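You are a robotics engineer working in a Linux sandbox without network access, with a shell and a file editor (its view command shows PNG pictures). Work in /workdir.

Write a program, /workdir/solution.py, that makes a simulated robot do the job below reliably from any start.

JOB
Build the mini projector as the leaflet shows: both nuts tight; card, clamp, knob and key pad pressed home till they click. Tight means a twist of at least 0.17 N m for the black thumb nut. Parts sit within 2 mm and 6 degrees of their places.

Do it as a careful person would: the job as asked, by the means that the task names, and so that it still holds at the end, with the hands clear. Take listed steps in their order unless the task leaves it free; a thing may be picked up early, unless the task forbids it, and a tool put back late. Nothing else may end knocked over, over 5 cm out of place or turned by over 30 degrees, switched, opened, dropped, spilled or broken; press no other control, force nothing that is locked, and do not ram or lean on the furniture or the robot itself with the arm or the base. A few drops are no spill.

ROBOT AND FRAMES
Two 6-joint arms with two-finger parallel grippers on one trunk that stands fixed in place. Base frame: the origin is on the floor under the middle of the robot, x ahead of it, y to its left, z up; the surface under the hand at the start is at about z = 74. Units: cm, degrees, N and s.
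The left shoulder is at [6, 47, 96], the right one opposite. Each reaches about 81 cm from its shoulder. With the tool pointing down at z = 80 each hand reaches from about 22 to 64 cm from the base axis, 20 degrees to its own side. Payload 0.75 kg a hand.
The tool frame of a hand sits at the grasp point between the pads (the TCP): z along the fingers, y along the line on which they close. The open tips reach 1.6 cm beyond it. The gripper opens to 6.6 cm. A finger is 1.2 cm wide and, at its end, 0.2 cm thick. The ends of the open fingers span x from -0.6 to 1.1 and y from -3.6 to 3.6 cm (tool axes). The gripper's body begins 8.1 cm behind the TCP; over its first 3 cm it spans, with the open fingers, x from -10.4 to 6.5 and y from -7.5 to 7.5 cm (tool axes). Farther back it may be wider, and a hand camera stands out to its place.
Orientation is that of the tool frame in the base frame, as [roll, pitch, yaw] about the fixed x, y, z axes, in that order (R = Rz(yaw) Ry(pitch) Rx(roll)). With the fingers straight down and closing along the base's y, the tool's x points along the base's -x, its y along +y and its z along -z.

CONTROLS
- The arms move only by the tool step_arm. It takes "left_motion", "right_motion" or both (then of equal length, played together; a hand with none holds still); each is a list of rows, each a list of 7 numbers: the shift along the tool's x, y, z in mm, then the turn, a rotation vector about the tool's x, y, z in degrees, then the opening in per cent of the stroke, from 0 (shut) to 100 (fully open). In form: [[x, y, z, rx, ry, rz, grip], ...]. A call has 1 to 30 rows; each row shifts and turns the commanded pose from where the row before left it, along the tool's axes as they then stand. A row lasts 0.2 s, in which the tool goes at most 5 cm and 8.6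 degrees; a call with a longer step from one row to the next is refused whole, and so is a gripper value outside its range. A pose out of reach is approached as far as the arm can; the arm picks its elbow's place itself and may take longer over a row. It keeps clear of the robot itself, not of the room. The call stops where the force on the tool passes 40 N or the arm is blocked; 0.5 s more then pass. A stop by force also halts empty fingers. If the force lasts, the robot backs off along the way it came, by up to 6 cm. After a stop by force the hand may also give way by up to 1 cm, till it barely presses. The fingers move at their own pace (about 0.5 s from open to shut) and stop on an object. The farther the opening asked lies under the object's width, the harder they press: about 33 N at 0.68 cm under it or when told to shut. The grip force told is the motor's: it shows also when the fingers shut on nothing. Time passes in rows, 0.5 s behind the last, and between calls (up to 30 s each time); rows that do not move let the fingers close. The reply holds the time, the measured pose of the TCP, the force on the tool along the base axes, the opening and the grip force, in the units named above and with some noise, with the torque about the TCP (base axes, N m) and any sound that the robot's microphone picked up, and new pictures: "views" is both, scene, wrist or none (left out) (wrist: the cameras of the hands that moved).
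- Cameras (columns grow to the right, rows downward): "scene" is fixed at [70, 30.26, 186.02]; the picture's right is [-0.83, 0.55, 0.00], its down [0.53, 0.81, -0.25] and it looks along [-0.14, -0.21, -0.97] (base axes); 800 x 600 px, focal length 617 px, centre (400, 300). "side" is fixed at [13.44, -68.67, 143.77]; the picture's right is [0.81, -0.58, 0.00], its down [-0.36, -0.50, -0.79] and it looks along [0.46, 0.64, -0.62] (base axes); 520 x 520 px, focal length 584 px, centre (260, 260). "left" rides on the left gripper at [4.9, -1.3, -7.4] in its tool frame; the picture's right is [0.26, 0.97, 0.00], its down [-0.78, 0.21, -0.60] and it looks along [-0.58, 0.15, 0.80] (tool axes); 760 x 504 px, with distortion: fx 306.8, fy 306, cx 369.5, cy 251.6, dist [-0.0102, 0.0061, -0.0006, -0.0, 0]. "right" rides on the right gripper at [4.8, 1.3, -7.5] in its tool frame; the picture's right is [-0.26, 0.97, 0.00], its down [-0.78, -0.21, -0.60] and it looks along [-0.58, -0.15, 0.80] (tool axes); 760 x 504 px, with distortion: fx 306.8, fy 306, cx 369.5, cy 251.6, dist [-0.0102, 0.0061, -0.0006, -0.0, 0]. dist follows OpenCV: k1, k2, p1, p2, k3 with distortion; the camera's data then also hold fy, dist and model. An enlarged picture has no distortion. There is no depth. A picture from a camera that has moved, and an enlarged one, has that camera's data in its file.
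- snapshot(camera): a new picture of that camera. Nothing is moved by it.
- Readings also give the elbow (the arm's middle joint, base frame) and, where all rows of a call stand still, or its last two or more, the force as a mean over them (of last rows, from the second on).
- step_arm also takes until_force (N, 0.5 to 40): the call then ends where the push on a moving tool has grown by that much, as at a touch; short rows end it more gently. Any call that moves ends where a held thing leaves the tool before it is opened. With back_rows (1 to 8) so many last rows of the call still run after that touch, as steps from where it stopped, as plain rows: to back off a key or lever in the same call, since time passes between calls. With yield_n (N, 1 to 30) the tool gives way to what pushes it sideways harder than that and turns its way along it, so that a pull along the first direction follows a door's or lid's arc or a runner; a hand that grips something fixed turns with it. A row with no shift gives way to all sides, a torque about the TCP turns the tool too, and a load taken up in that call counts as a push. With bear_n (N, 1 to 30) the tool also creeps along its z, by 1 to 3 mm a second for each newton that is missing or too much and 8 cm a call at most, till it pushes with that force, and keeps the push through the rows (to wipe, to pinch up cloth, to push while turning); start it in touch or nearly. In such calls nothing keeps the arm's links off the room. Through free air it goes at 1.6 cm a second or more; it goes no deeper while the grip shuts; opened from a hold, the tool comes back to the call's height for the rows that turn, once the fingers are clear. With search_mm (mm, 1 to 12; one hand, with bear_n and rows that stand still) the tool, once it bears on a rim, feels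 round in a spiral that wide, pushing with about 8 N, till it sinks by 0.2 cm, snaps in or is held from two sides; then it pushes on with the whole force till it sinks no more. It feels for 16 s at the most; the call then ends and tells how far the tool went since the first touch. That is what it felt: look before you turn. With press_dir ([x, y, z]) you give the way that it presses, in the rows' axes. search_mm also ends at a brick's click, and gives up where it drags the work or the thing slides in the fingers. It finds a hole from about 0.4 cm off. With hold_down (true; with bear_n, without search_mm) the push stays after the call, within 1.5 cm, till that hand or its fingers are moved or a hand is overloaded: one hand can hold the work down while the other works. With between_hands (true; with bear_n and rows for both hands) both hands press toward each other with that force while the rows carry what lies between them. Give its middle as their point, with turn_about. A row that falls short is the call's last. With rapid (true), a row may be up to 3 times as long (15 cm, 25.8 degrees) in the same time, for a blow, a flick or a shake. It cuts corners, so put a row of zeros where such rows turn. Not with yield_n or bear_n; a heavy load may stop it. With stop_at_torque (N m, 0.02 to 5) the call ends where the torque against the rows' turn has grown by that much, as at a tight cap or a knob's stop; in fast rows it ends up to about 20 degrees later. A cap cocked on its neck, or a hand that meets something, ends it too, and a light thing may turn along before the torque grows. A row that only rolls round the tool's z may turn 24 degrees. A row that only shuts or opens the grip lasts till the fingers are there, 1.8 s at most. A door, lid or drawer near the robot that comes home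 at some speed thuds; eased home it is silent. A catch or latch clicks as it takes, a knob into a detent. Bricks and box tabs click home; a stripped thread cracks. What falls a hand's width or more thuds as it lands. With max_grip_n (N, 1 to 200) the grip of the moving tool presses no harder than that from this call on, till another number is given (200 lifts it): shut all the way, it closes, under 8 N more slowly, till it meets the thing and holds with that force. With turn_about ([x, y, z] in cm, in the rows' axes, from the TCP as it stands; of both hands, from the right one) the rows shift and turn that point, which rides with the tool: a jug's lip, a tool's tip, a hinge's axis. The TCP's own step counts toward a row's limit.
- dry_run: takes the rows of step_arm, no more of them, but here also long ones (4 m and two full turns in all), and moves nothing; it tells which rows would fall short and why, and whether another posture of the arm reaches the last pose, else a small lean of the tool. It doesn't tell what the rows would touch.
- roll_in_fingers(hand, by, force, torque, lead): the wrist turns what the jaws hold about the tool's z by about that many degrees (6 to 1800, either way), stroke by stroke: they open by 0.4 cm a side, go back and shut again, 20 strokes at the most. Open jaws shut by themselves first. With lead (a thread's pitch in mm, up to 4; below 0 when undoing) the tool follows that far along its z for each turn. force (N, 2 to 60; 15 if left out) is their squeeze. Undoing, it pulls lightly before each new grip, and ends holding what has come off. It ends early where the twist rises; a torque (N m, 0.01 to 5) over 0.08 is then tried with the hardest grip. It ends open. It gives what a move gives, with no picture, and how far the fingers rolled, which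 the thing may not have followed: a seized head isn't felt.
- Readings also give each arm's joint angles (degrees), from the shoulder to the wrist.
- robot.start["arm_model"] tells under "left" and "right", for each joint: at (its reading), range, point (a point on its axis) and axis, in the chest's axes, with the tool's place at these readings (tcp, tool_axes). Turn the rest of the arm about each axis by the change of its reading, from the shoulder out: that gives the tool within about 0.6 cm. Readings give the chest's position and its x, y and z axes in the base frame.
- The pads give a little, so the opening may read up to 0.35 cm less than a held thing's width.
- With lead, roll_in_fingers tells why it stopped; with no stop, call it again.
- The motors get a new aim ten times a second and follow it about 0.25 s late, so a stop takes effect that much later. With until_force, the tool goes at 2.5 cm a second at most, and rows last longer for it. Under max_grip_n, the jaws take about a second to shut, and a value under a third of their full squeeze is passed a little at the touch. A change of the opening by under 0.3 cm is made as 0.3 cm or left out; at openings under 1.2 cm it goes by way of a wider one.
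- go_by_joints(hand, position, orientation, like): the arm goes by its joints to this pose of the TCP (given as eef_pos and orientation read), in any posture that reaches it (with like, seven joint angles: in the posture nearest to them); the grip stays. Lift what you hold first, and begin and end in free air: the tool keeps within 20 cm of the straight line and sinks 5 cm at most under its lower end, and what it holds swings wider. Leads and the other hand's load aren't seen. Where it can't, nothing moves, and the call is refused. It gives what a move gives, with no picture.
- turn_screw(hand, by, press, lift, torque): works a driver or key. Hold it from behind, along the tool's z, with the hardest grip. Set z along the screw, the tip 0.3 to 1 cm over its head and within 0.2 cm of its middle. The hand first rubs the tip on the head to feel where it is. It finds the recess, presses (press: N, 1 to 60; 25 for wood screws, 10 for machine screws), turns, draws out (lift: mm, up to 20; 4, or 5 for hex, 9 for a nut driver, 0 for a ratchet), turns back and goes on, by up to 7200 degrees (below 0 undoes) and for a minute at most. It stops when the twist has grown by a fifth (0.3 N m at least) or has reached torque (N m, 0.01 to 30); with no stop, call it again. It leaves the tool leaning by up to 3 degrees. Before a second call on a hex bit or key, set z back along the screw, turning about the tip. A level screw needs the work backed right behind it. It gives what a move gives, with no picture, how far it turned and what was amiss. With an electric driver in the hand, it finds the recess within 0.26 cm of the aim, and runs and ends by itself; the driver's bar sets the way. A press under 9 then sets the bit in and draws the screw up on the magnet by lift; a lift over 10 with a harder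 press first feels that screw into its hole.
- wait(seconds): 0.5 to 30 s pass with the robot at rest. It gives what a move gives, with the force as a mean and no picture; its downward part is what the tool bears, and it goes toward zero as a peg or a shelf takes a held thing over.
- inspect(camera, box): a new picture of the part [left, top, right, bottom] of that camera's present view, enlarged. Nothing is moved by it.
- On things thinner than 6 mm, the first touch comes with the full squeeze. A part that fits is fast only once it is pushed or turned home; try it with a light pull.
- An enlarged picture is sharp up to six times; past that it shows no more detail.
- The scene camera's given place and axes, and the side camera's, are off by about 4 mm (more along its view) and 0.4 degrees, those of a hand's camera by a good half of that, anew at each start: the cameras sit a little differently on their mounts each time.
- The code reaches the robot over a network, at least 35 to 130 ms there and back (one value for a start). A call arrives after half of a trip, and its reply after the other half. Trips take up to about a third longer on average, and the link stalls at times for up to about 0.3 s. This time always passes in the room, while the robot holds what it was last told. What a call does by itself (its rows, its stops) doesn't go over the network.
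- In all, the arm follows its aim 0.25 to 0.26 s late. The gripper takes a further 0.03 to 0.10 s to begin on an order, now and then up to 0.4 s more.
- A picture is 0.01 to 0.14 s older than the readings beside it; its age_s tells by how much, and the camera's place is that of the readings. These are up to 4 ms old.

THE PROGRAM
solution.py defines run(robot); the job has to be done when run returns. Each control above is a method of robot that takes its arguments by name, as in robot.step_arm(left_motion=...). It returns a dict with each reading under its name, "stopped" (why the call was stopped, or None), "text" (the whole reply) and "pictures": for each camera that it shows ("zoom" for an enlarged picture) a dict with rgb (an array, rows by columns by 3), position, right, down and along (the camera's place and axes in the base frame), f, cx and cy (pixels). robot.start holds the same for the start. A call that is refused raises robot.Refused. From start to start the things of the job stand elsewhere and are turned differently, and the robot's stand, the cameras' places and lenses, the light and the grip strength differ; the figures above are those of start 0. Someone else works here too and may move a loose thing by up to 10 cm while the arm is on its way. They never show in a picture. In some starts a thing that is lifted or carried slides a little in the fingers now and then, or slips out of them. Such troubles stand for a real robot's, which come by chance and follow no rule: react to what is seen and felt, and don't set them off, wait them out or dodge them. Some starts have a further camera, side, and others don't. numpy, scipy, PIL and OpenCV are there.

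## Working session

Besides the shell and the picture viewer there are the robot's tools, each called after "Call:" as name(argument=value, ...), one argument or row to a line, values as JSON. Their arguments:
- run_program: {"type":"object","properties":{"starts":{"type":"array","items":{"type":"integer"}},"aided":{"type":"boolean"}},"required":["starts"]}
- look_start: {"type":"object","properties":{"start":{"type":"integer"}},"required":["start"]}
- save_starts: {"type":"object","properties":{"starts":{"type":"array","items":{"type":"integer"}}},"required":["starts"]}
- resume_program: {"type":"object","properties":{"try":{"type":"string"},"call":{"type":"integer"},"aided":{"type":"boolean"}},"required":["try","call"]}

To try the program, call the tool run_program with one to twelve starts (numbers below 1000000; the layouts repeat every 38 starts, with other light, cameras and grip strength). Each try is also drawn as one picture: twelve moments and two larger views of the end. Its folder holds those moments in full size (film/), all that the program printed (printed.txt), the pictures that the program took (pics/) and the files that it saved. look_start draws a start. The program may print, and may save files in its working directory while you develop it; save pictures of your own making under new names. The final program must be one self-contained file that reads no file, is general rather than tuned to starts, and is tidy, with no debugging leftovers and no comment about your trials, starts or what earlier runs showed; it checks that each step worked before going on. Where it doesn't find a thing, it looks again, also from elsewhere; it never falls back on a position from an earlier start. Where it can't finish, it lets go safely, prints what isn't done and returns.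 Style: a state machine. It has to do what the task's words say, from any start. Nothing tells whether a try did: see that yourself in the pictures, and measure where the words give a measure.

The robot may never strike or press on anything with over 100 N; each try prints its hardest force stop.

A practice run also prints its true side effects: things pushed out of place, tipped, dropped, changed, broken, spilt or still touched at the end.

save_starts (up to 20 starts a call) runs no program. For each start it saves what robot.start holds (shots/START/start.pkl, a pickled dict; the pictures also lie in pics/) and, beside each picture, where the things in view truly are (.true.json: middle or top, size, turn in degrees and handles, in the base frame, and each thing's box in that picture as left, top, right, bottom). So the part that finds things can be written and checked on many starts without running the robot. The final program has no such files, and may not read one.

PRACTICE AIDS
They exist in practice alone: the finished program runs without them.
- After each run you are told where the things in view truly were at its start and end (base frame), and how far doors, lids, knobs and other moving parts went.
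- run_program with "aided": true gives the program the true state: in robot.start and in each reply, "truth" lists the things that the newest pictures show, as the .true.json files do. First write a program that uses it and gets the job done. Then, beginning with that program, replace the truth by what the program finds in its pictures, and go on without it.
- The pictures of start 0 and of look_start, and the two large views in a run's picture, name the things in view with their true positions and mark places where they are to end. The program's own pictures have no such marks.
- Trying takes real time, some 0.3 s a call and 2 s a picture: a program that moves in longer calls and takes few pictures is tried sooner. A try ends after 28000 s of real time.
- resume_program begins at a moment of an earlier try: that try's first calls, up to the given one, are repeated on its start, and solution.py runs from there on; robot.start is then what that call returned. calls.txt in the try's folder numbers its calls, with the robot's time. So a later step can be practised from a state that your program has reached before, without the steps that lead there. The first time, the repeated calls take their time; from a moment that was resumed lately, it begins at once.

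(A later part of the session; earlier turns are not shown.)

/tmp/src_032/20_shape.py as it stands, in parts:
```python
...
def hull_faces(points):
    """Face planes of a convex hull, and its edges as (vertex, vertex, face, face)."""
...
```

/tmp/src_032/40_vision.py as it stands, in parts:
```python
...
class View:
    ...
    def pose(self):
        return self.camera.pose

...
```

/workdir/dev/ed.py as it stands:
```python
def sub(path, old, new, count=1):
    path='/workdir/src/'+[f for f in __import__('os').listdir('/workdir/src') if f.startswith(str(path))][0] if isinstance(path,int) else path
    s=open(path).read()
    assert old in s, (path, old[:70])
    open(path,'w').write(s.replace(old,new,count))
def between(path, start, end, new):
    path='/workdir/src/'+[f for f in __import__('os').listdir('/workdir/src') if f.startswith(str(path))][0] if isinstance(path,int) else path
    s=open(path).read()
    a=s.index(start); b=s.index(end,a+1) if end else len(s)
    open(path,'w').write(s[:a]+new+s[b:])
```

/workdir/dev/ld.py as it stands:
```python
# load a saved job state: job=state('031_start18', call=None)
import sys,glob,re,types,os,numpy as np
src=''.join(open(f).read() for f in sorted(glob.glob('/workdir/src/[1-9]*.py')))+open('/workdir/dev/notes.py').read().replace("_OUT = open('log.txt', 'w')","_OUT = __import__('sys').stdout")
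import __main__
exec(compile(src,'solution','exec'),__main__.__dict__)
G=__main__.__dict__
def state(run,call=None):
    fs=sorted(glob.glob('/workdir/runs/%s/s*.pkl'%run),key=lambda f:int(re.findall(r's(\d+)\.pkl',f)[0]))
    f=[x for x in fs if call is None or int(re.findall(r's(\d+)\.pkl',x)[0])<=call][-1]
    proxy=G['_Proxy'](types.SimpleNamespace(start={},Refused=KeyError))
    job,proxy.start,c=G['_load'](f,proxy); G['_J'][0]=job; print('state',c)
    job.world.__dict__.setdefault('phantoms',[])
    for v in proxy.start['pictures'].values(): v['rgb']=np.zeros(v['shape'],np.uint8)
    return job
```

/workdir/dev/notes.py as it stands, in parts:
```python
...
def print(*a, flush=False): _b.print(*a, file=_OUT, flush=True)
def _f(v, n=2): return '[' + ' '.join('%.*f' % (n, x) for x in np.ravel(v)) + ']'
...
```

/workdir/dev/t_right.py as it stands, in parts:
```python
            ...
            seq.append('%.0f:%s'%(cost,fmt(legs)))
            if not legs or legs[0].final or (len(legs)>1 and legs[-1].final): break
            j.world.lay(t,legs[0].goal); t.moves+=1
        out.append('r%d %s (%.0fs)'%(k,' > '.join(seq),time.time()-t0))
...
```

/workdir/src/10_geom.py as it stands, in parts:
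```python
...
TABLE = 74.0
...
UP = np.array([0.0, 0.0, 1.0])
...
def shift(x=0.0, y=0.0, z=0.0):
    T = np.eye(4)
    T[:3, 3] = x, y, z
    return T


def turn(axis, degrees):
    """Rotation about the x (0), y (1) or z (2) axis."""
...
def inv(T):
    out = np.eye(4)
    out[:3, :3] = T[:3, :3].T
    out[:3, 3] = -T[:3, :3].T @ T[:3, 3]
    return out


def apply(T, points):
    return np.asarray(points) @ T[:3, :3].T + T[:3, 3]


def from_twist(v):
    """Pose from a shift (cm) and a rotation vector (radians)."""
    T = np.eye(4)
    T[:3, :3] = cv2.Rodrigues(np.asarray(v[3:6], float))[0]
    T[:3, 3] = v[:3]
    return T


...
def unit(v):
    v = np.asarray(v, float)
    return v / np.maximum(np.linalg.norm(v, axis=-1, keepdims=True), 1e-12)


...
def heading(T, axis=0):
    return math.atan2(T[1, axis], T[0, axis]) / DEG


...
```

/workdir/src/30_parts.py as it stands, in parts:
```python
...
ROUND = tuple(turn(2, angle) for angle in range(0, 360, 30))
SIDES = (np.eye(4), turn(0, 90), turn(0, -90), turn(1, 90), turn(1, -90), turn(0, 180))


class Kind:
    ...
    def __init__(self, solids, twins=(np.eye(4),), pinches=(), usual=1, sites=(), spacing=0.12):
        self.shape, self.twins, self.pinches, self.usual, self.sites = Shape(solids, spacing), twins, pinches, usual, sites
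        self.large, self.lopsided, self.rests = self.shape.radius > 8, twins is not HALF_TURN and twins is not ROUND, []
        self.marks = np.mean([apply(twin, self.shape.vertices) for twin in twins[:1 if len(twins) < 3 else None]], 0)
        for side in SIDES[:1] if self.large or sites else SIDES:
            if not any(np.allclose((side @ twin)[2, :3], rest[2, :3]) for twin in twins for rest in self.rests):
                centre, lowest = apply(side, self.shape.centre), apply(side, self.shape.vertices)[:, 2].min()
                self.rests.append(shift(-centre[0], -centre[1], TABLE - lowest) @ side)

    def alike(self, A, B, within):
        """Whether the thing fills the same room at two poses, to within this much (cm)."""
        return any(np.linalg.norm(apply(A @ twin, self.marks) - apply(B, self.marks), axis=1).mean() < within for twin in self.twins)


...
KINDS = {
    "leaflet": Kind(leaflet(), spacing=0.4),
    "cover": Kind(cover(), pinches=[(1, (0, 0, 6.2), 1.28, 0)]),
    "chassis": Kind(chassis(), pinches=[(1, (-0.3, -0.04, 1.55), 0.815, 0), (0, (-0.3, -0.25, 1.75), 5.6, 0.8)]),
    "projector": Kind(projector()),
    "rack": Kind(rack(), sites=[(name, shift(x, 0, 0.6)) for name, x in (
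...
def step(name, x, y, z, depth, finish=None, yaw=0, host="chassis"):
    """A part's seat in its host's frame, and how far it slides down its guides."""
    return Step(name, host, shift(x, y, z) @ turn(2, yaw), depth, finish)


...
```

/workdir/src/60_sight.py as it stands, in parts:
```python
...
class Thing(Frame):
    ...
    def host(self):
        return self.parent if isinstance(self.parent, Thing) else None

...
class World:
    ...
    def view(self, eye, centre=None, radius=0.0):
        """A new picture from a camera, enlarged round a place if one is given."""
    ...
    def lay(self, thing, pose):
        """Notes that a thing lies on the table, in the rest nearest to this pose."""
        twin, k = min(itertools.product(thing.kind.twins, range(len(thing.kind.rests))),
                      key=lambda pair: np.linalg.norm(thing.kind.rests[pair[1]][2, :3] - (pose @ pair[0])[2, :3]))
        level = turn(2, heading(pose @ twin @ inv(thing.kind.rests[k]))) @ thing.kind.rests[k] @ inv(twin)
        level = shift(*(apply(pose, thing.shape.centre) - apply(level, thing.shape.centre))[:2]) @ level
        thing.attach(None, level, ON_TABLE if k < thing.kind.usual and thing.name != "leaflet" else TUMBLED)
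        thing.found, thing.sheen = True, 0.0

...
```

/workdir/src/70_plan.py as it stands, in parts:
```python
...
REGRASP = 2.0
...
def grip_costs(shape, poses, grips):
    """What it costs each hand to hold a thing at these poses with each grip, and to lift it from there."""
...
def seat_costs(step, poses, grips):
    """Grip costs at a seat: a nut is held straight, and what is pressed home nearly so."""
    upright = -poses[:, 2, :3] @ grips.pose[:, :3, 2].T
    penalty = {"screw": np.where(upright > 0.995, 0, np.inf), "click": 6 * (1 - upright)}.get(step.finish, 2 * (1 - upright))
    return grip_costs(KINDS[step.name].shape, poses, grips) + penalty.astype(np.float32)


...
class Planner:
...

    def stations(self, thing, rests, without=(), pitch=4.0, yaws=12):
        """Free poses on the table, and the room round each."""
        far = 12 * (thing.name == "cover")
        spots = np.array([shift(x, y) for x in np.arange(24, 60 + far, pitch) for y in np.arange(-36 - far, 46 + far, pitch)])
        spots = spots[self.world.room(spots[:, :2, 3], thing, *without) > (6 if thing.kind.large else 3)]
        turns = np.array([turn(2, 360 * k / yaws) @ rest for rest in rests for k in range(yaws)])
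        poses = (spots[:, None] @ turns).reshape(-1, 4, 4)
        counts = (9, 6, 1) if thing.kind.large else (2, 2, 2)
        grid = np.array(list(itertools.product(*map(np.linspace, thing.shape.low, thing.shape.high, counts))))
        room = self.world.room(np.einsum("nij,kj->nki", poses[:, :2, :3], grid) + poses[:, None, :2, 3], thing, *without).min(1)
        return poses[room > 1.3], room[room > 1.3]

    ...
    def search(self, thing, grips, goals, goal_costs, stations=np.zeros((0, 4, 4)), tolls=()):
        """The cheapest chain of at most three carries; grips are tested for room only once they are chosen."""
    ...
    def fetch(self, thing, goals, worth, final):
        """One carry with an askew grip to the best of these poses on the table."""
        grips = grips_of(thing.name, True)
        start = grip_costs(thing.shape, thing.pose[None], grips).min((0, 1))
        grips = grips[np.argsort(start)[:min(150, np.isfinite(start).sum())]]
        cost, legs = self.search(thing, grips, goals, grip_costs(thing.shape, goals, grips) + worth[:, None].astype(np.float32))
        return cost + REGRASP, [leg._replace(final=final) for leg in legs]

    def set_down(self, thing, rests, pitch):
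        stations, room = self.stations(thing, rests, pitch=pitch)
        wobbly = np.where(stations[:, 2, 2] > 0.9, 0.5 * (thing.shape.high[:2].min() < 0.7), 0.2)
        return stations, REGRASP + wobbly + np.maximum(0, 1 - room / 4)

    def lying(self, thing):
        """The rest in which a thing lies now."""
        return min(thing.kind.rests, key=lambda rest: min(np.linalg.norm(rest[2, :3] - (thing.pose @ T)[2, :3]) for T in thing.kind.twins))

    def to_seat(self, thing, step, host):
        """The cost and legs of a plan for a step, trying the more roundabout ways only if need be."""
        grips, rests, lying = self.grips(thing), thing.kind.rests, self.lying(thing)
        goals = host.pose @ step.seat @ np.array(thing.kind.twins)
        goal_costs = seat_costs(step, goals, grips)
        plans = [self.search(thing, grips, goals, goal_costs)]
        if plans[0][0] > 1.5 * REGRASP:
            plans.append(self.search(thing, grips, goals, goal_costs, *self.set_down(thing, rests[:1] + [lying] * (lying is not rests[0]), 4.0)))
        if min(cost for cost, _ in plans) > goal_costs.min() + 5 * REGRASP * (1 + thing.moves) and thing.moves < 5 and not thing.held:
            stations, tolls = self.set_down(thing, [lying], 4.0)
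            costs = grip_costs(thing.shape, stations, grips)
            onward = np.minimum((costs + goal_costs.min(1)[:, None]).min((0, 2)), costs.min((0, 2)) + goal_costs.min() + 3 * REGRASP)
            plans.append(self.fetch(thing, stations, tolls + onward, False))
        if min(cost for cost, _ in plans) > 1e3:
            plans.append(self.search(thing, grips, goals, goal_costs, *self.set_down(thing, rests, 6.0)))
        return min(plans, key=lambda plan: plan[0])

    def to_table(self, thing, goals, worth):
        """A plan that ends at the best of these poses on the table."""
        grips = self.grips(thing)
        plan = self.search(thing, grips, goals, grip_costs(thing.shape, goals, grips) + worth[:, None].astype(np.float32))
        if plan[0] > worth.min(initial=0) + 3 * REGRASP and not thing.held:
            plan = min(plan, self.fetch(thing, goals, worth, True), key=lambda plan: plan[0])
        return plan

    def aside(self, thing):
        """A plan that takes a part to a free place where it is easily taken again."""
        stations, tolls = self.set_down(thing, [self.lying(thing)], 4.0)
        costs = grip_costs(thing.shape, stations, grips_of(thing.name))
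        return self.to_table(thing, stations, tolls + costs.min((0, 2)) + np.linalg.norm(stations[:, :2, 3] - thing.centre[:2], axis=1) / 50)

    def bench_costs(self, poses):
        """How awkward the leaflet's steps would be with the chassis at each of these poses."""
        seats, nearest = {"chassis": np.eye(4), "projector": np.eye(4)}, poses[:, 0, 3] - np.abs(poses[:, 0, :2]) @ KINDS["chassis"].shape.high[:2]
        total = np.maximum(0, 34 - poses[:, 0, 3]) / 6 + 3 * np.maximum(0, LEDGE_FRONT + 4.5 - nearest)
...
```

```bash
cd /workdir; cat src/40_vision.py
```

```text
# ---------------------------------------------------------------- pictures and model fitting

class View:
    """A distortion-free picture and the frame of its camera (x right, y down, z ahead)."""

    def __init__(self, picture, camera):
        self.rgb = np.ascontiguousarray(picture["rgb"][..., :3])
        self.f = float(picture["f"])
        self.centre = np.array([picture["cx"], picture["cy"]], float) - 0.5
        self.size = np.array(self.rgb.shape[1::-1])
        self.camera, self.levels = camera, {}

    @property
    def pose(self):
        return self.camera.pose

    def pixels(self, local):
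        return local[..., :2] / np.maximum(local[..., 2:], 0.05) * self.f + self.centre

    def project(self, points):
        return self.pixels(apply(inv(self.pose), points))

    def inside(self, uv, margin=2):
        return ((uv >= margin) & (uv <= self.size - 1 - margin)).all(-1)

    def on_plane(self, uv, z):
        """Where the rays of these pixels meet a level plane."""
        uv = np.asarray(uv, float)
        rays = np.concatenate([(uv - self.centre) / self.f, np.ones(uv.shape[:-1] + (1,))], -1) @ self.pose[:3, :3].T
        return self.pose[:3, 3] + rays * ((z - self.pose[2, 3]) / np.minimum(rays[..., 2:], -1e-3))

    def scale_at(self, point):
        """Pixels to the centimetre at this place."""
        return self.f / max(1.0, apply(inv(self.pose), point)[2])

    def shrunk(self, factor):
        rgb = cv2.resize(self.rgb, None, fx=factor, fy=factor, interpolation=cv2.INTER_AREA)
        cx, cy = (self.centre + 0.5) * factor
        return View({"rgb": rgb, "f": self.f * factor, "cx": cx, "cy": cy}, self.camera)

    def tones(self, blur):
        """The picture's log colours, smoothed by so many pixels."""
        blur = round(blur * 2) / 2
        if blur not in self.levels:
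            self.levels[blur] = tone(cv2.GaussianBlur(self.rgb.astype(np.float32), (0, 0), blur))
        return self.levels[blur]

    def cloth(self):
        """The tone that the blue table cloth has in this picture."""
        some = self.tones(1.0)[::3, ::3]
        blue = (some[..., 1] < -0.2) & (some[..., 2] < 0.1 - 0.25 * some[..., 1])
        return np.median(some[blue], axis=0) if blue.mean() > 0.03 else tone(CLOTH)

    def departure(self):
        return self.tones(0.5) - self.cloth

    def lookup(self, uv, blur):
        flat = uv.reshape(len(uv), -1, 2).astype(np.float32)
        found = cv2.remap(self.tones(blur), flat, None, cv2.INTER_LINEAR, borderMode=cv2.BORDER_REPLICATE)
        return found.reshape(uv.shape[:-1] + (3,))


def camera_pose(picture):
    u, _, v = np.linalg.svd(np.array([picture["right"], picture["down"], picture["along"]], float).T)
    T = shift(*picture["position"])
    T[:3, :3] = u @ v
    return T


TONE_AXES = np.array([[0.45, 0.45, 0.45], [0.9, 0.0, -0.9], [-0.55, 1.1, -0.55]], np.float32)


def tone(rgb):
    """Lightness and two colour opponents, on a log scale so that light and colour cast are offsets."""
    logs = np.log(np.asarray(rgb, np.float32) + 10)
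    return cv2.transform(logs, TONE_AXES) if logs.ndim == 3 else logs @ TONE_AXES.T


def cast(view, items, uv):
    """What the pixels would show of the (shape, pose) items: item index or -1, face, depth, colour."""
    rays = np.c_[(uv - view.centre) / view.f, np.ones(len(uv))].astype(np.float32)
    depth, owner, face = np.full(len(uv), np.inf, np.float32), np.full(len(uv), -1), np.zeros(len(uv), int)
    if not len(uv):
        return owner, face, depth, np.zeros((0, 3))
    u, v = np.ascontiguousarray(uv.T)
    to_camera = inv(view.pose)
    for k, (shape, pose) in enumerate(items):
        T = to_camera @ pose
        local = apply(T, shape.vertices)
        corners, starts = view.pixels(local), shape.vertex_start[:-1]
        lows, highs = np.minimum.reduceat(corners, starts), np.maximum.reduceat(corners, starts)
        seen = (np.maximum.reduceat(local[:, 2], starts) > 0.1) & (lows < uv.max(0)).all(1) & (highs > uv.min(0)).all(1)
        normals = (shape.planes[:, :3] @ T[:3, :3].T).astype(np.float32)
        outside = (shape.planes[:, 3] - normals @ T[:3, 3]).astype(np.float32)
        for s in np.flatnonzero(seen):
            index = np.flatnonzero((u >= lows[s, 0]) & (u <= highs[s, 0]) & (v >= lows[s, 1]) & (v <= highs[s, 1]))
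            if not len(index):
                continue
            a, b = shape.face_start[s], shape.face_start[s + 1]
            slope = normals[a:b] @ rays[index].T
            reach = -outside[a:b, None] / np.where(slope == 0, 1e-9, slope)
            entry = np.where(slope < 0, reach, -np.inf)
            near = entry.max(0)
            hit = (near < np.where(slope < 0, np.inf, reach).min(0)) & (near > 0) & (near < depth[index] - 1e-3)
            index = index[hit]
            depth[index], owner[index], face[index] = near[hit], k, a + entry[:, hit].argmax(0)
    colour = np.tile(np.array(CLOTH, float), (len(uv), 1))
    for k, (shape, pose) in enumerate(items):
        faces = face[owner == k]
        colour[owner == k] = shape.colours[faces] * (0.68 + 0.32 * shape.planes[faces, :3] @ pose[2, :3])[:, None]
    return owner, face, depth, colour


class Outline:
    """The edges of a posed shape that a view should show, with the colour step expected across each.
    Where the hue changes, lightness is trusted less."""

    def __init__(self, view, shape, pose, others, limit, side=1.3, only=None):
        T = inv(view.pose) @ pose
        facing = ((inv(T)[:3, 3] - shape.samples)[:, None] * shape.normals).sum(2) > 0
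        local = apply(T, shape.samples)
        uv = view.pixels(local)
        wanted = np.where(shape.smooth, facing[:, 0] != facing[:, 1], facing.any(1))
        if only is not None:
            wanted &= only(shape.samples)
        index = np.flatnonzero(wanted & (local[:, 2] > 1) & view.inside(uv, 3))
        index = index[thin(len(index), 3 * limit)]
        local, uv = local[index], uv[index]
        run = view.pixels(local + 0.01 * shape.tangents[index] @ T[:3, :3].T) - uv
        normal = unit(run[:, ::-1] * [1, -1])
        owner, face, _, colour = cast(view, [(shape, pose)] + others, np.vstack([uv - side * normal, uv + side * normal]))
        solid = np.digitize(face, shape.face_start).reshape(2, -1)
        own = (owner == 0).reshape(2, -1) & (solid == np.digitize(shape.links[index, 2], shape.face_start))
        tones = tone(colour).reshape(2, -1, 3)
        trust = np.ones((len(uv), 3), np.float32)
        trust[:, 0] = 1 / np.hypot(1, np.linalg.norm((tones[1] - tones[0])[:, 1:], axis=1) / 0.25)
        step = (tones[1] - tones[0]) * trust
        strength = np.linalg.norm(step, axis=1)
        lengthwise = np.linalg.norm(run, axis=1) * local[:, 2] / view.f > 0.002
        keep = np.flatnonzero(own.any(0) & (strength > 0.1) & lengthwise)
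        keep = keep[thin(len(keep), limit)]
        self.view, self.index, self.uv, self.normal = view, index[keep], uv[keep], normal[keep]
        self.step, self.strength = unit(step[keep]).astype(np.float32), strength[keep]
        self.trust, self.weight = trust[keep, None], np.clip(self.strength / 0.4, 0.3, 1.5)
        self.scale = view.f / local[keep, 2]
        axes = view.pose[:3, :3].T
        slide = (axes[None, :2] - (local[keep, :2] / local[keep, 2:])[:, :, None] * axes[2]) * self.scale[:, None, None]
        lever = (shape.samples[self.index] - shape.centre) @ pose[:3, :3].T
        self.motion = np.concatenate([slide, np.cross(lever[:, None], slide)], 2)

    def response(self, uv, blur):
        """How well the picture shows each edge at its places uv (edges x places x 2), from 0 to 1."""
        reach = self.normal[:, None] * (0.5 + blur)
        seen = (self.view.lookup(uv + reach, blur) - self.view.lookup(uv - reach, blur)) * self.trust
        agree = np.maximum(np.einsum("nkc,nc->nk", seen, self.step), 0)
        agree *= agree ** 2 / (np.einsum("nkc,nkc->nk", seen, seen) + 1e-6)
        return agree ** 2 / (agree ** 2 + (0.03 + 0.2 * self.strength[:, None]) ** 2), agree


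def thin(count, limit):
    return np.arange(count) if count <= limit else np.sort(np.random.default_rng(0).choice(count, limit, False))


def nudged(shape, pose, delta):
    """The pose shifted, and turned about the shape's centre, in the frame's own axes."""
    centre = apply(pose, shape.centre)
    return shift(*centre) @ from_twist(delta) @ shift(*-centre) @ pose


def offset(shape, start, pose):
    centre = apply(start, shape.centre)
    return to_twist(shift(*-centre) @ pose @ inv(start) @ shift(*centre))


def spread(move, rise, tilt, spin):
    """Covariance of a pose from its deviations: level and upright in cm, tilt and spin in degrees."""
    return np.diag(np.square([move, move, rise, tilt * DEG, tilt * DEG, spin * DEG]))


def rough_poses(view, shape, pose, cov, others, count, only=None):
    """The few best alignments found by an annealed search through the prior."""
    edges = Outline(view, shape, pose, others, 160, only=only)
    if len(edges.uv) < 8:
        return []
    root = np.linalg.cholesky(cov)
    motion = (edges.motion @ root).astype(np.float32)
    cells = 20
    cell = max(1.0, 3.0 * np.sqrt((motion ** 2).sum(2)).max(1).mean() / cells)
    grid = np.stack(np.meshgrid(*[np.arange(-cells, cells + 1)] * 2), -1).reshape(-1, 2).astype(np.float32) * cell
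    places = edges.uv[:, None].astype(np.float32) + grid
    width = 2 * cells + 1
    patch = (edges.response(places, max(1.0, 0.5 * cell))[0] * (edges.weight / edges.weight.sum())[:, None])
    patch = patch.reshape(-1, width).astype(np.float32)
    wide = cv2.blur(cv2.dilate(patch, np.ones((3, 3), np.uint8)), (3, 3))
    base = (np.arange(len(motion)) * width * width).astype(np.int32)
    steps_u, steps_v = motion[:, 0].T / cell, motion[:, 1].T / cell

    def rate(trials, table):
        u = np.clip(trials @ steps_u + (cells + 0.5), 0, width - 1).astype(np.int32)
        v = np.clip(trials @ steps_v + (cells + 0.5), 0, width - 1).astype(np.int32)
        return table.ravel().take(base + v * width + u).sum(1) - 0.004 * (trials ** 2).sum(1)

    rng = np.random.default_rng(1)
    metric = np.einsum("nia,nib->ab", motion, motion) / len(motion) / cell ** 2
    trials = (rng.standard_normal((2500, 6)) * 1.25).astype(np.float32)
    trials[0] = 0
    for size, table, kept in ((None, wide, 40), (1.5, wide, 16), (0.9, patch, 8), (0.5, patch, count)):
        if size:
            jitter = np.linalg.cholesky(np.linalg.inv(metric / size ** 2 + 4 * np.eye(6)))
            copies = np.repeat(trials, 1000 // len(trials), 0)
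            trials = np.vstack([trials, copies + rng.standard_normal(copies.shape) @ jitter.T]).astype(np.float32)
        scores = rate(trials, table)
        best = []
        while len(best) < kept and scores.max() > -1:
            best.append((scores.max(), trials[scores.argmax()]))
            apart = trials - best[-1][1]
            scores[((apart @ metric) * apart).sum(1) < 9] = -1
        trials = np.array([t for _, t in best])
    return [nudged(shape, pose, root @ t) for score, t in best if score > 0.72 * best[0][0]]


class Fit:
    """A fitted pose with its covariance, the prior it began from, and a merit: about the share of edges found."""

    def __init__(self, pose, cov=None, start=None, prior=None, merit=0.0):
        self.pose, self.cov, self.start, self.prior, self.merit = pose, cov, start, prior, merit


def edge_matches(edges, reach):
    """Candidate places along each edge's normal and how strongly the picture supports them."""
    pitch = max(0.5, reach / 12)
    steps = np.arange(-reach, reach + 0.01, pitch)
    level, raw = edges.response(edges.uv[:, None] + steps[None, :, None] * edges.normal[:, None], max(1.0, pitch))
    before, middle, after = raw[:, :-2], raw[:, 1:-1], raw[:, 2:]
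    peak = (middle >= before) & (middle > after)
    fine = 0.5 * (before - after) / np.minimum(before - 2 * middle + after, -1e-6)
    return steps[1:-1] + pitch * np.where(peak, fine, 0), level[:, 1:-1] * peak


def refine(view, shape, pose, start, cov, others, reaches, limit=400, only=None):
    """Robust least squares on the edges, with the prior (start, cov)."""
    prior = np.linalg.inv(cov)
    for reach in reaches:
        edges = Outline(view, shape, pose, others, limit, only=only)
        if len(edges.uv) < 8:
            return Fit(pose)
        places, support = edge_matches(edges, reach)
        rows = np.einsum("ni,nia->na", edges.normal, edges.motion)
        weight, slack = edges.weight, 0.7 + 0.008 * edges.scale
        drift, delta = offset(shape, start, pose), np.zeros(6)
        for width in np.geomspace(max(reach / 2.5, 1.0), max(reach / 8, 0.5), 7):
            sigma = np.maximum(width, slack)
            error = places - (rows @ delta)[:, None]
            odds = support * np.exp(-0.5 * (error / sigma[:, None]) ** 2)
            total = odds.sum(1)
            w = weight * total / (total + 0.15) / sigma ** 2 * min(1.0, 100 / len(rows))
            info = (rows.T * w) @ rows + prior
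            pull = (odds * error).sum(1) / (total + 1e-9)
            delta = delta + np.linalg.solve(info, rows.T @ (w * pull) - prior @ (drift + delta))
        pose = nudged(shape, pose, delta)
    drift = offset(shape, start, pose)
    quality = float((weight * odds.max(1)).sum() / weight.sum())
    return Fit(pose, np.linalg.inv(info), start, cov, quality * len(rows) / (len(rows) + 10) - 0.002 * drift @ prior @ drift)


def fit(view, shape, start, cov, others=(), riders=(), count=3, only=None):
    """Aligns a shape with the view. Others stay where they are; riders move with the shape."""
    def context(pose):
        return list(others) + [(s, pose @ T) for s, T in riders]

    rough = rough_poses(view, shape, start, cov, context(start), count, only)
    tried = [refine(view, shape, T, start, cov, context(T), (9,), 200, only) for T in rough]
    if not tried:
        return Fit(start)
    best = max(tried, key=lambda f: f.merit)
    return refine(view, shape, best.pose, start, cov, context(best.pose), (6, 3.5), only=only)
```

```bash
cd /workdir/dev; export OMP_NUM_THREADS=1 OPENBLAS_NUM_THREADS=1; cat > e1.py <<'E'
from ed import *
sub(30,'''SIDES = (np.eye(4), turn(0, 90), turn(0, -90), turn(1, 90), turn(1, -90), turn(0, 180))

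''','''

def firm_sides(shape):
    """The turns that lay a shape on a side from which it does not topple, the flattest first."""
    volumes = [ConvexHull(solid.points).volume for solid in shape.solids]
    points, sides = shape.vertices - np.average([solid.points.mean(0) for solid in shape.solids], 0, volumes), []
    for normal in hull_faces(points)[0][:, :3]:
        side = from_twist(np.r_[0, 0, 0, unit(np.cross(UP, normal) + (1e-6, 0, 0)) * math.acos(np.clip(-normal[2], -1, 1))])
        height, *tipped = (-apply(turn(axis, angle) @ side, points)[:, 2].min() for axis in (0, 1) for angle in (0, 20, -20))
        if min(tipped) > 0.99 * height:
            sides.append((height, side))
    return [side for _, side in sorted(sides, key=lambda pair: pair[0])]

''')
sub(30,'''        for side in SIDES[:1] if self.large or sites else SIDES:
            if not any(np.allclose((side @ twin)[2, :3], rest[2, :3]) for twin in twins for rest in self.rests):''',
'''        for side in [np.eye(4)] + (firm_sides(self.shape) if pinches and not self.large else []):
            if not any((side @ twin)[2, :3] @ rest[2, :3] > 0.96 for twin in twins for rest in self.rests):''')
E
python e1.py; cat > t1.py <<'E'
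from ld import *
for n,k in KINDS.items():
    if len(k.rests)>1: print(n,' '.join('%s h%.2f'%(_f(r[2,:3],1),apply(r,k.shape.centre)[2]-74) for r in k.rests))
E
python t1.py; sed -n 75,82p ../src/10_geom.py
```

```text
board [0.0 0.0 1.0] h0.98 [0.0 -0.6 -0.8] h0.87 [0.0 0.0 -1.0] h0.98 [0.0 1.0 -0.2] h1.68 [0.8 0.0 -0.6] h1.39 [-0.8 0.0 -0.6] h1.39
speaker [0.0 0.0 1.0] h1.10 [1.0 0.0 0.0] h1.10 [0.0 0.0 -1.0] h1.10 [0.0 1.0 0.0] h1.50
card [0.0 0.0 1.0] h1.30 [0.0 1.0 0.0] h0.33 [1.0 0.0 0.0] h1.10 [0.0 0.0 -1.0] h1.30
funnel [0.0 0.0 1.0] h2.20 [-1.0 0.0 -0.0] h1.29 [1.0 0.0 0.0] h1.30 [0.5 0.0 -0.9] h1.56 [0.7 -0.7 -0.3] h1.84 [0.7 0.7 -0.3] h1.84 [0.0 1.0 -0.0] h2.49 [0.0 -1.0 -0.0] h2.49
lamp [0.0 0.0 1.0] h2.20 [1.0 0.0 0.0] h1.00 [-1.0 0.0 -0.0] h0.99 [0.0 0.0 -1.0] h2.20 [0.0 1.0 -0.0] h2.50 [0.0 -1.0 -0.0] h2.50
orange plate [0.0 0.0 1.0] h2.20 [1.0 0.0 0.0] h0.36 [0.0 0.0 -1.0] h2.20
white plate [0.0 0.0 1.0] h2.20 [1.0 0.0 0.0] h0.36 [0.0 0.0 -1.0] h2.20
blue plate [0.0 0.0 1.0] h2.20 [1.0 0.0 0.0] h0.36 [0.0 0.0 -1.0] h2.20
mirror [0.0 0.0 1.0] h2.20 [1.0 0.0 0.0] h0.36 [0.0 0.0 -1.0] h2.20
fan [0.0 0.0 1.0] h2.00 [1.0 0.0 0.0] h0.60 [0.0 1.0 0.0] h2.00 [0.0 0.0 -1.0] h2.00
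lens [0.0 0.0 1.0] h1.79 [0.0 1.0 0.0] h3.11 [0.0 -1.0 0.0] h3.11
clamp [0.0 0.0 1.0] h2.40 [0.0 1.0 0.0] h0.60 [0.0 0.0 -1.0] h2.40 [1.0 0.0 0.0] h2.40
nut [0.0 0.0 1.0] h0.60 [0.0 0.0 -1.0] h0.60 [0.5 0.6 0.6] h0.96 [0.0 1.0 0.0] h1.06
keypad [0.0 0.0 1.0] h0.78 [0.0 0.0 -1.0] h0.78 [0.0 1.0 0.0] h0.91 [1.0 0.0 0.0] h1.90
knob [0.0 0.0 1.0] h0.72 [0.0 0.0 -1.0] h0.73 [0.0 1.0 0.0] h1.36
def unit(v):
    v = np.asarray(v, float)
    return v / np.maximum(np.linalg.norm(v, axis=-1, keepdims=True), 1e-12)


def wrap(degrees):
    return (degrees + 180.0) % 360.0 - 180.0
```

```bash
cd /workdir/dev; export OMP_NUM_THREADS=1 OPENBLAS_NUM_THREADS=1; cat > e1.py <<'E'
from ed import *
sub(30,'(0, 20, -20)','(0, 24, -24)')
sub(30,'''    def alike(self, A, B, within):''','''    def rest_near(self, pose):
        """The number of the rest that is nearest to a pose, and that rest with the thing turned as in the pose."""
        return min(((k, rest @ twin) for k, rest in enumerate(self.rests) for twin in self.twins),
                   key=lambda pair: np.linalg.norm(pair[1][2, :3] - pose[2, :3]).round(4))

    def alike(self, A, B, within):''')
between(60,'''        twin, k = min(itertools.product(thing.kind.twins, range''','''        level = shift(*(apply''','''        k, rest = thing.kind.rest_near(pose)
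        level = turn(2, heading(pose @ inv(rest))) @ rest
''')
between(70,'''    def lying(self, thing):''','''    def to_table(''','''    def to_seat(self, thing, step, host):
        """The cost and legs of a plan for a step, trying the more roundabout ways only if need be."""
        grips, (fallen, lying) = self.grips(thing), thing.kind.rest_near(thing.pose)
        goals = host.pose @ step.seat @ np.array(thing.kind.twins)
        goal_costs = seat_costs(step, goals, grips)
        plans = [self.search(thing, grips, goals, goal_costs)]
        if plans[0][0] > 1.5 * REGRASP:
            plans.append(self.search(thing, grips, goals, goal_costs, *self.set_down(thing, [lying] + thing.kind.rests[:bool(fallen)], 4.0)))
        if fallen and min(cost for cost, _ in plans) > 1e3:
            plans.append(self.turn_over(thing, lying))
        limit = goal_costs.min() + (5 * (1 + thing.moves) + 4 * bool(fallen)) * REGRASP
        if min(cost for cost, _ in plans) > limit and thing.moves < 5 and not thing.held:
            stations, tolls = self.set_down(thing, [lying], 4.0)
            costs = grip_costs(thing.shape, stations, grips)
            onward = np.minimum((costs + goal_costs.min(1)[:, None]).min((0, 2)), costs.min((0, 2)) + goal_costs.min() + 3 * REGRASP)
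            cost, legs = self.fetch(thing, stations, tolls + onward, False)
            plans.append((cost + 4 * REGRASP * bool(fallen), legs))
        return min(plans, key=lambda plan: plan[0])

    def turn_over(self, thing, lying):
        """A plan that lays a fallen thing on a side nearer to upright. A flat one is also taken above its middle."""
        grips = self.grips(thing)
        high = grips[:len(grips) - thing.held].copy()
        high.pose, high.cost = shift(*0.25 * lying[2, :3]) @ high.pose, high.cost + 0.5
        grips = np.concatenate([high, grips]).view(np.recarray)
        rests = [rest @ twin for rest in thing.kind.rests if rest[2, 2] > lying[2, 2] + 0.3 for twin in thing.kind.twins[:12]]
        goals, tolls = self.set_down(thing, rests, 8.0)
        worth = tolls + 2 * REGRASP * np.arccos(goals[:, 2, 2].round(3))
        grips = grips[(grips.pose[:, :3, 2] @ lying[2, :3] < -0.48) | (np.arange(len(grips)) == len(grips) - 1)]
        cost, legs = self.search(thing, grips, goals, grip_costs(thing.shape, goals, grips) + worth[:, None].astype(np.float32),
                                 *self.set_down(thing, [lying], 6.0))
        return cost, [leg._replace(final=False) for leg in legs]

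''')
sub(70,'[self.lying(thing)]','[thing.kind.rest_near(thing.pose)[1]]')
E
python e1.py; sed -i 's/if not legs or legs\[0\].final or (len(legs)>1 and legs\[-1\].final): break/if not legs or legs[-1].final: break/; s/j.world.lay(t,legs\[0\].goal); t.moves+=1/j.world.lay(t,legs[-1].goal); t.moves+=len(legs); seq[-1]+=_f(t.pose[2,:3],1)/' t_right.py; python t_right.py 032_start22 | grep -v ^state
```

```text
board [38. 16.] r0 0:l0 (0s) | r1 24:l9~[0.0 -0.6 -0.8] > 24:l9~[0.0 -0.6 -0.8] > 24:l9~[0.0 -0.6 -0.8] > 24:l9~[0.0 -0.6 -0.8] > 24:l9~[0.0 -0.6 -0.8] > inf: (2s) | r2 15:l52[0.0 1.0 -0.2] > 23:l2~[0.0 1.0 -0.2] > 23:l2~[0.0 1.0 -0.2] > 23:l2~[0.0 1.0 -0.2] > 23:l2~[0.0 1.0 -0.2] > inf: (3s) | r3 23:l2~[0.0 1.0 -0.2] > 23:l2~[0.0 1.0 -0.2] > 23:l2~[0.0 1.0 -0.2] > 23:l2~[0.0 1.0 -0.2] > 23:l2~[0.0 1.0 -0.2] > inf: (3s) | r4 inf: (1s) | r5 26:l8~[-0.8 0.0 -0.6] > 26:l8~[-0.8 0.0 -0.6] > 26:l8~[-0.8 0.0 -0.6] > 26:l8~[-0.8 0.0 -0.6] > 26:l8~[-0.8 0.0 -0.6] > inf: (2s)
speaker [38. 16.] r0 0:l0 (0s) | r1 8:l0+l52+l0 (0s) | r2 14:l0+l45[0.0 -1.0 0.0] > 7:l0+l45 (1s) | r3 7:l0+l45 (0s)
card [38. 16.] r0 0:l0 (0s) | r1 9:l0+l45[0.0 0.0 1.0] > 0:l0 (0s) | r2 9:l0+l45+l0 (0s) | r3 15:l0+l52[1.0 0.0 0.0] > 9:l0+l45+l0 (1s)
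funnel [38. 16.] r0 0:l0 (0s) | r1 9:l0+l53[0.0 0.0 1.0] > 0:l0 (0s) | r2 8:l0+l45+l0 (0s) | r3 10:l37[1.0 0.0 0.0] > 8:l0+l45+l0 (0s) | r4 12:l25[1.0 0.0 0.0] > 6:l52+l0 (0s) | r5 12:l25[1.0 0.0 0.0] > 6:l52+l0 (0s) | r6 9:l52+l0 (0s) | r7 9:l0+l38 (0s)
lamp [38. 16.] r0 0:l0 (0s) | r1 8:l0+l45+l0 (0s) | r2 6:l0+l38 (0s) | r3 14:l0+l37[1.0 0.0 0.0] > 8:l0+l45+l0 (0s) | r4 9:l0+l45+l0 (0s) | r5 8:l0+l38 (0s)
orange plate [38. 16.] r0 0:l12 (0s) | r1 9:l0+l45[0.0 0.0 1.0] > 0:l12 (0s)
fan [38. 16.] r0 1:l0 (0s) | r1 9:l0+l45+l0 (0s) | r2 11:l0+l45+l0 (0s) | r3 14:l0+l38[-1.0 -0.0 0.0] > 9:l0+l45+l0 (1s)
mirror [38. 16.] r0 3:l12 (0s) | r1 9:l0+l45[0.0 0.0 1.0] > 3:l12 (0s)
lens [50.  0.] r0 2:r12 (0s) | r1 7:r38 (3s) | r2 10:l53+l12 (3s)
clamp [50.  0.] r0 2:l25 (0s) | r1 11:r25+r52+r0 (1s) | r2 18:l25+l38[0.0 -1.0 0.0] > 7:l53+r12 (2s) | r3 11:r25+r52+r0 (0s)
nut [50.  0.] r0 3:r25+r0 (1s) | r1 22:r25~[0.0 0.0 -1.0] > 20:r0~[0.0 0.0 -1.0] > 20:r0~[0.0 0.0 -1.0] > 20:r0~[0.0 0.0 -1.0] > 20:r0~[0.0 0.0 -1.0] > inf: (19s) | r2 15:r18+r45[0.0 0.0 1.0] > 0:r0 (3s)
keypad [48. -4.] r0 1:r12 (0s) | r1 14:r12+r45[1.0 0.0 0.0] > 9:r0+r37 (1s) | r2 14:r25+r52+r12 (0s) | r3 9:r12+r37 (0s)
knob [48. -4.] r0 1:r12 (0s) | r1 12:r52[-0.5 0.9 0.0] > 5:r37 (3s) | r2 11:r15+r37 (1s)
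```

```bash
cd /workdir/dev; export OMP_NUM_THREADS=1 OPENBLAS_NUM_THREADS=1; cat > e1.py <<'E'
from ed import *
between(30,'''

def firm_sides(shape):''','''class Kind:''','''

''')
between(30,'''        for side in [np.eye(4)] + (firm''','''    def rest_near(''','''        volumes = [ConvexHull(solid.points).volume for solid in solids]
        self.balanced = self.shape.vertices - np.average([solid.points.mean(0) for solid in solids], 0, volumes)
        for side in [np.eye(4)] + (self.firm_sides() if pinches and not self.large else []):
            if not any((side @ twin)[2, :3] @ rest[2, :3] > 0.96 for twin in twins for rest in self.rests):
                self.rests.append(self.laid(side))

    def poise(self, side):
        """How high the thing's weight is over the table when it is turned so."""
        return -(self.balanced @ side[2, :3]).min()

    def laid(self, side):
        """The pose in which the thing, turned so, touches the table at the origin."""
        return shift(*-apply(side, self.shape.centre)[:2], TABLE - apply(side, self.shape.vertices)[:, 2].min()) @ side

    def firm_sides(self):
        """The turns that lay the thing on a side from which it does not topple, the flattest first."""
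        sides = [from_twist(np.r_[0, 0, 0, unit(np.cross(UP, normal) + (1e-6, 0, 0)) * math.acos(np.clip(-normal[2], -1, 1))])
                 for normal in hull_faces(self.balanced)[0][:, :3]]
        return sorted((side for side in sides if all(self.poise(turn(axis, angle) @ side) > 0.99 * self.poise(side)
                                                     for axis in (0, 1) for angle in (24, -24))), key=self.poise)

''')
between(70,'''    def turn_over(''','''    def to_table(''','''    def turn_over(self, thing, lying):
        """A plan that lays a fallen thing on a side nearer to upright. It may be taken above its middle, and
        let go aslant where its weight brings it the rest of the way."""
        kind, grips = thing.kind, self.grips(thing)
        high = grips[:len(grips) - thing.held].copy()
        high.pose, high.cost = shift(*0.25 * lying[2, :3]) @ high.pose, high.cost + 0.5
        grips = np.concatenate([high, grips]).view(np.recarray)
        grips = grips[(grips.pose[:, :3, 2] @ lying[2, :3] < -0.48) | (np.arange(len(grips)) == len(grips) - 1)]
        rests = np.array([rest @ twin for rest in kind.rests if rest[2, 2] > lying[2, 2] + 0.3 for twin in kind.twins[:12]])
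        slants = [kind.laid(turn(axis, angle) @ rest) for rest in rests for axis in (0, 1) for angle in (12, -12, 26, -26)
                  if kind.poise(turn(axis, 1.7 * angle) @ rest) > 1.005 * kind.poise(turn(axis, angle) @ rest)]
        goals, tolls = self.set_down(thing, [*rests, *slants], 8.0)
        nearness = (goals[:, 2, :3] @ rests[:, 2, :3].T).round(4)
        worth = tolls + 2 * REGRASP * (np.arccos(rests[nearness.argmax(1), 2, 2].round(4)) + np.arccos(nearness.max(1)))
        cost, legs = self.search(thing, grips, goals, grip_costs(thing.shape, goals, grips) + worth[:, None].astype(np.float32),
                                 *self.set_down(thing, [lying], 6.0))
        return cost, [leg._replace(final=False) for leg in legs]

''')
E
python e1.py; python t1.py | grep "nut\|board\|knob"; /usr/bin/time -f %MkB python t_right.py 032_start22 board nut knob | grep -v ^state
```

```text
board [0.0 0.0 1.0] h0.98 [0.0 -0.6 -0.8] h0.87 [0.0 0.0 -1.0] h0.98 [0.0 1.0 -0.2] h1.68 [0.8 0.0 -0.6] h1.39 [-0.8 0.0 -0.6] h1.39
nut [0.0 0.0 1.0] h0.60 [0.0 0.0 -1.0] h0.60 [0.0 1.0 0.0] h1.06
knob [0.0 0.0 1.0] h0.72 [0.0 0.0 -1.0] h0.73 [0.0 1.0 0.0] h1.36bash: /usr/bin/time: No such file or directory
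```

```bash
cd /workdir/dev; export OMP_NUM_THREADS=1 OPENBLAS_NUM_THREADS=1; echo "import resource; print(resource.getrusage(0).ru_maxrss/1e3,'MB')" >> t_right.py; python t_right.py 032_start22 board nut knob | grep -v ^state
```

```text
board [38. 16.] r0 0:l0 (0s) | r1 23:l3+l53[0.0 1.0 -0.2] > 9:l39[0.0 0.0 1.0] > 0:l0 (1s) | r2 15:l40[0.0 1.0 -0.2] > 25:l25~[0.0 1.0 -0.2] > 23:l2~[0.0 1.0 -0.2] > 23:l2~[0.0 1.0 -0.2] > 23:l2~[0.0 1.0 -0.2] > inf: (11s) | r3 10:l52[0.0 0.0 1.0] > 0:l0 (0s) | r4 20:l40[0.0 1.0 -0.2] > 9:l39[0.0 0.0 1.0] > 0:l0 (1s) | r5 20:l40[0.0 1.0 -0.2] > 9:l39[0.0 0.0 1.0] > 0:l0 (1s)
nut [50.  0.] r0 3:r25+r0 (1s) | r1 12:r40[-0.5 0.9 0.0] > 9:r25+r40[0.0 0.0 1.0] > 3:r25+r0 (18s) | r2 13:r18+r40[0.0 0.0 1.0] > 3:r25+r0 (10s)
knob [48. -4.] r0 1:r12 (0s) | r1 12:r52[-0.5 0.9 0.0] > 5:r37 (5s) | r2 11:r15+r37 (1s)
3003.624 MB
```

```bash
cd /workdir/dev; export OMP_NUM_THREADS=1 OPENBLAS_NUM_THREADS=1; cat > e1.py <<'E'
from ed import *
sub(70,'''    def stations(self, thing, rests, without=(), pitch=4.0, yaws=12):
        """Free poses on the table, and the room round each."""''','''    def stations(self, thing, rests, without=(), pitch=4.0, yaws=12, most=None):
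        """Free poses on the table, and the room round each; with most, only at so many roomy and handy spots."""''')
sub(70,'''        spots = spots[self.world.room(spots[:, :2, 3], thing, *without) > (6 if thing.kind.large else 3)]
''','''        room = self.world.room(spots[:, :2, 3], thing, *without)
        order = np.argsort(np.linalg.norm(np.abs(spots[:, :2, 3]) - (38, 12), axis=1) / 4 - np.minimum(room, 9))
        spots = spots[order[room[order] > (6 if thing.kind.large else 3)][:most]]
''')
sub(70,'''    def set_down(self, thing, rests, pitch):
        stations, room = self.stations(thing, rests, pitch=pitch)''','''    def set_down(self, thing, rests, **choice):
        stations, room = self.stations(thing, rests, **choice)''')
sub(70,'thing.kind.rests[:bool(fallen)], 4.0)','thing.kind.rests[:bool(fallen)])')
sub(70,'self.set_down(thing, [lying], 4.0)','self.set_down(thing, [lying])')
sub(70,'[*rests, *slants], 8.0)','[*rests, *slants], pitch=8.0, most=6)')
sub(70,'*self.set_down(thing, [lying], 6.0))','*self.set_down(thing, [lying], pitch=8.0, most=8))')
sub(70,'rest_near(thing.pose)[1]], 4.0)','rest_near(thing.pose)[1]])')
E
python e1.py; grep -n "set_down(" ../src/70_plan.py | cut -c1-170; python t_right.py 032_start22 board nut knob | grep -v ^state
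```

```text
194:    def set_down(self, thing, rests, **choice):
206:            plans.append(self.search(thing, grips, goals, goal_costs, *self.set_down(thing, [lying] + thing.kind.rests[:bool(fallen)])))
211:            stations, tolls = self.set_down(thing, [lying])
229:        goals, tolls = self.set_down(thing, [*rests, *slants], pitch=8.0, most=6)
233:                                 *self.set_down(thing, [lying], pitch=8.0, most=8))
246:        stations, tolls = self.set_down(thing, [thing.kind.rest_near(thing.pose)[1]])
board [38. 16.] r0 0:l0 (0s) | r1 23:l3+l53[0.0 1.0 -0.2] > 9:l39[0.0 0.0 1.0] > 0:l0 (1s) | r2 15:l40[0.0 1.0 -0.2] > 23:l24+l52[0.0 0.0 1.0] > 0:l0 (1s) | r3 10:l52[0.0 0.0 1.0] > 0:l0 (0s) | r4 20:l40[0.0 1.0 -0.2] > 9:l39[0.0 0.0 1.0] > 0:l0 (1s) | r5 20:l40[0.0 1.0 -0.2] > 9:l39[0.0 0.0 1.0] > 0:l0 (1s)
nut [50.  0.] r0 3:r25+r0 (1s) | r1 12:r40[-0.5 0.9 0.0] > 5:r40[0.0 0.0 1.0] > 0:r0 (4s) | r2 13:r18+r40[0.0 0.0 1.0] > 0:r0 (2s)
knob [48. -4.] r0 1:r12 (0s) | r1 12:r52[-0.5 0.9 0.0] > 5:r37 (2s) | r2 11:r15+r37 (1s)
682.956 MB
```

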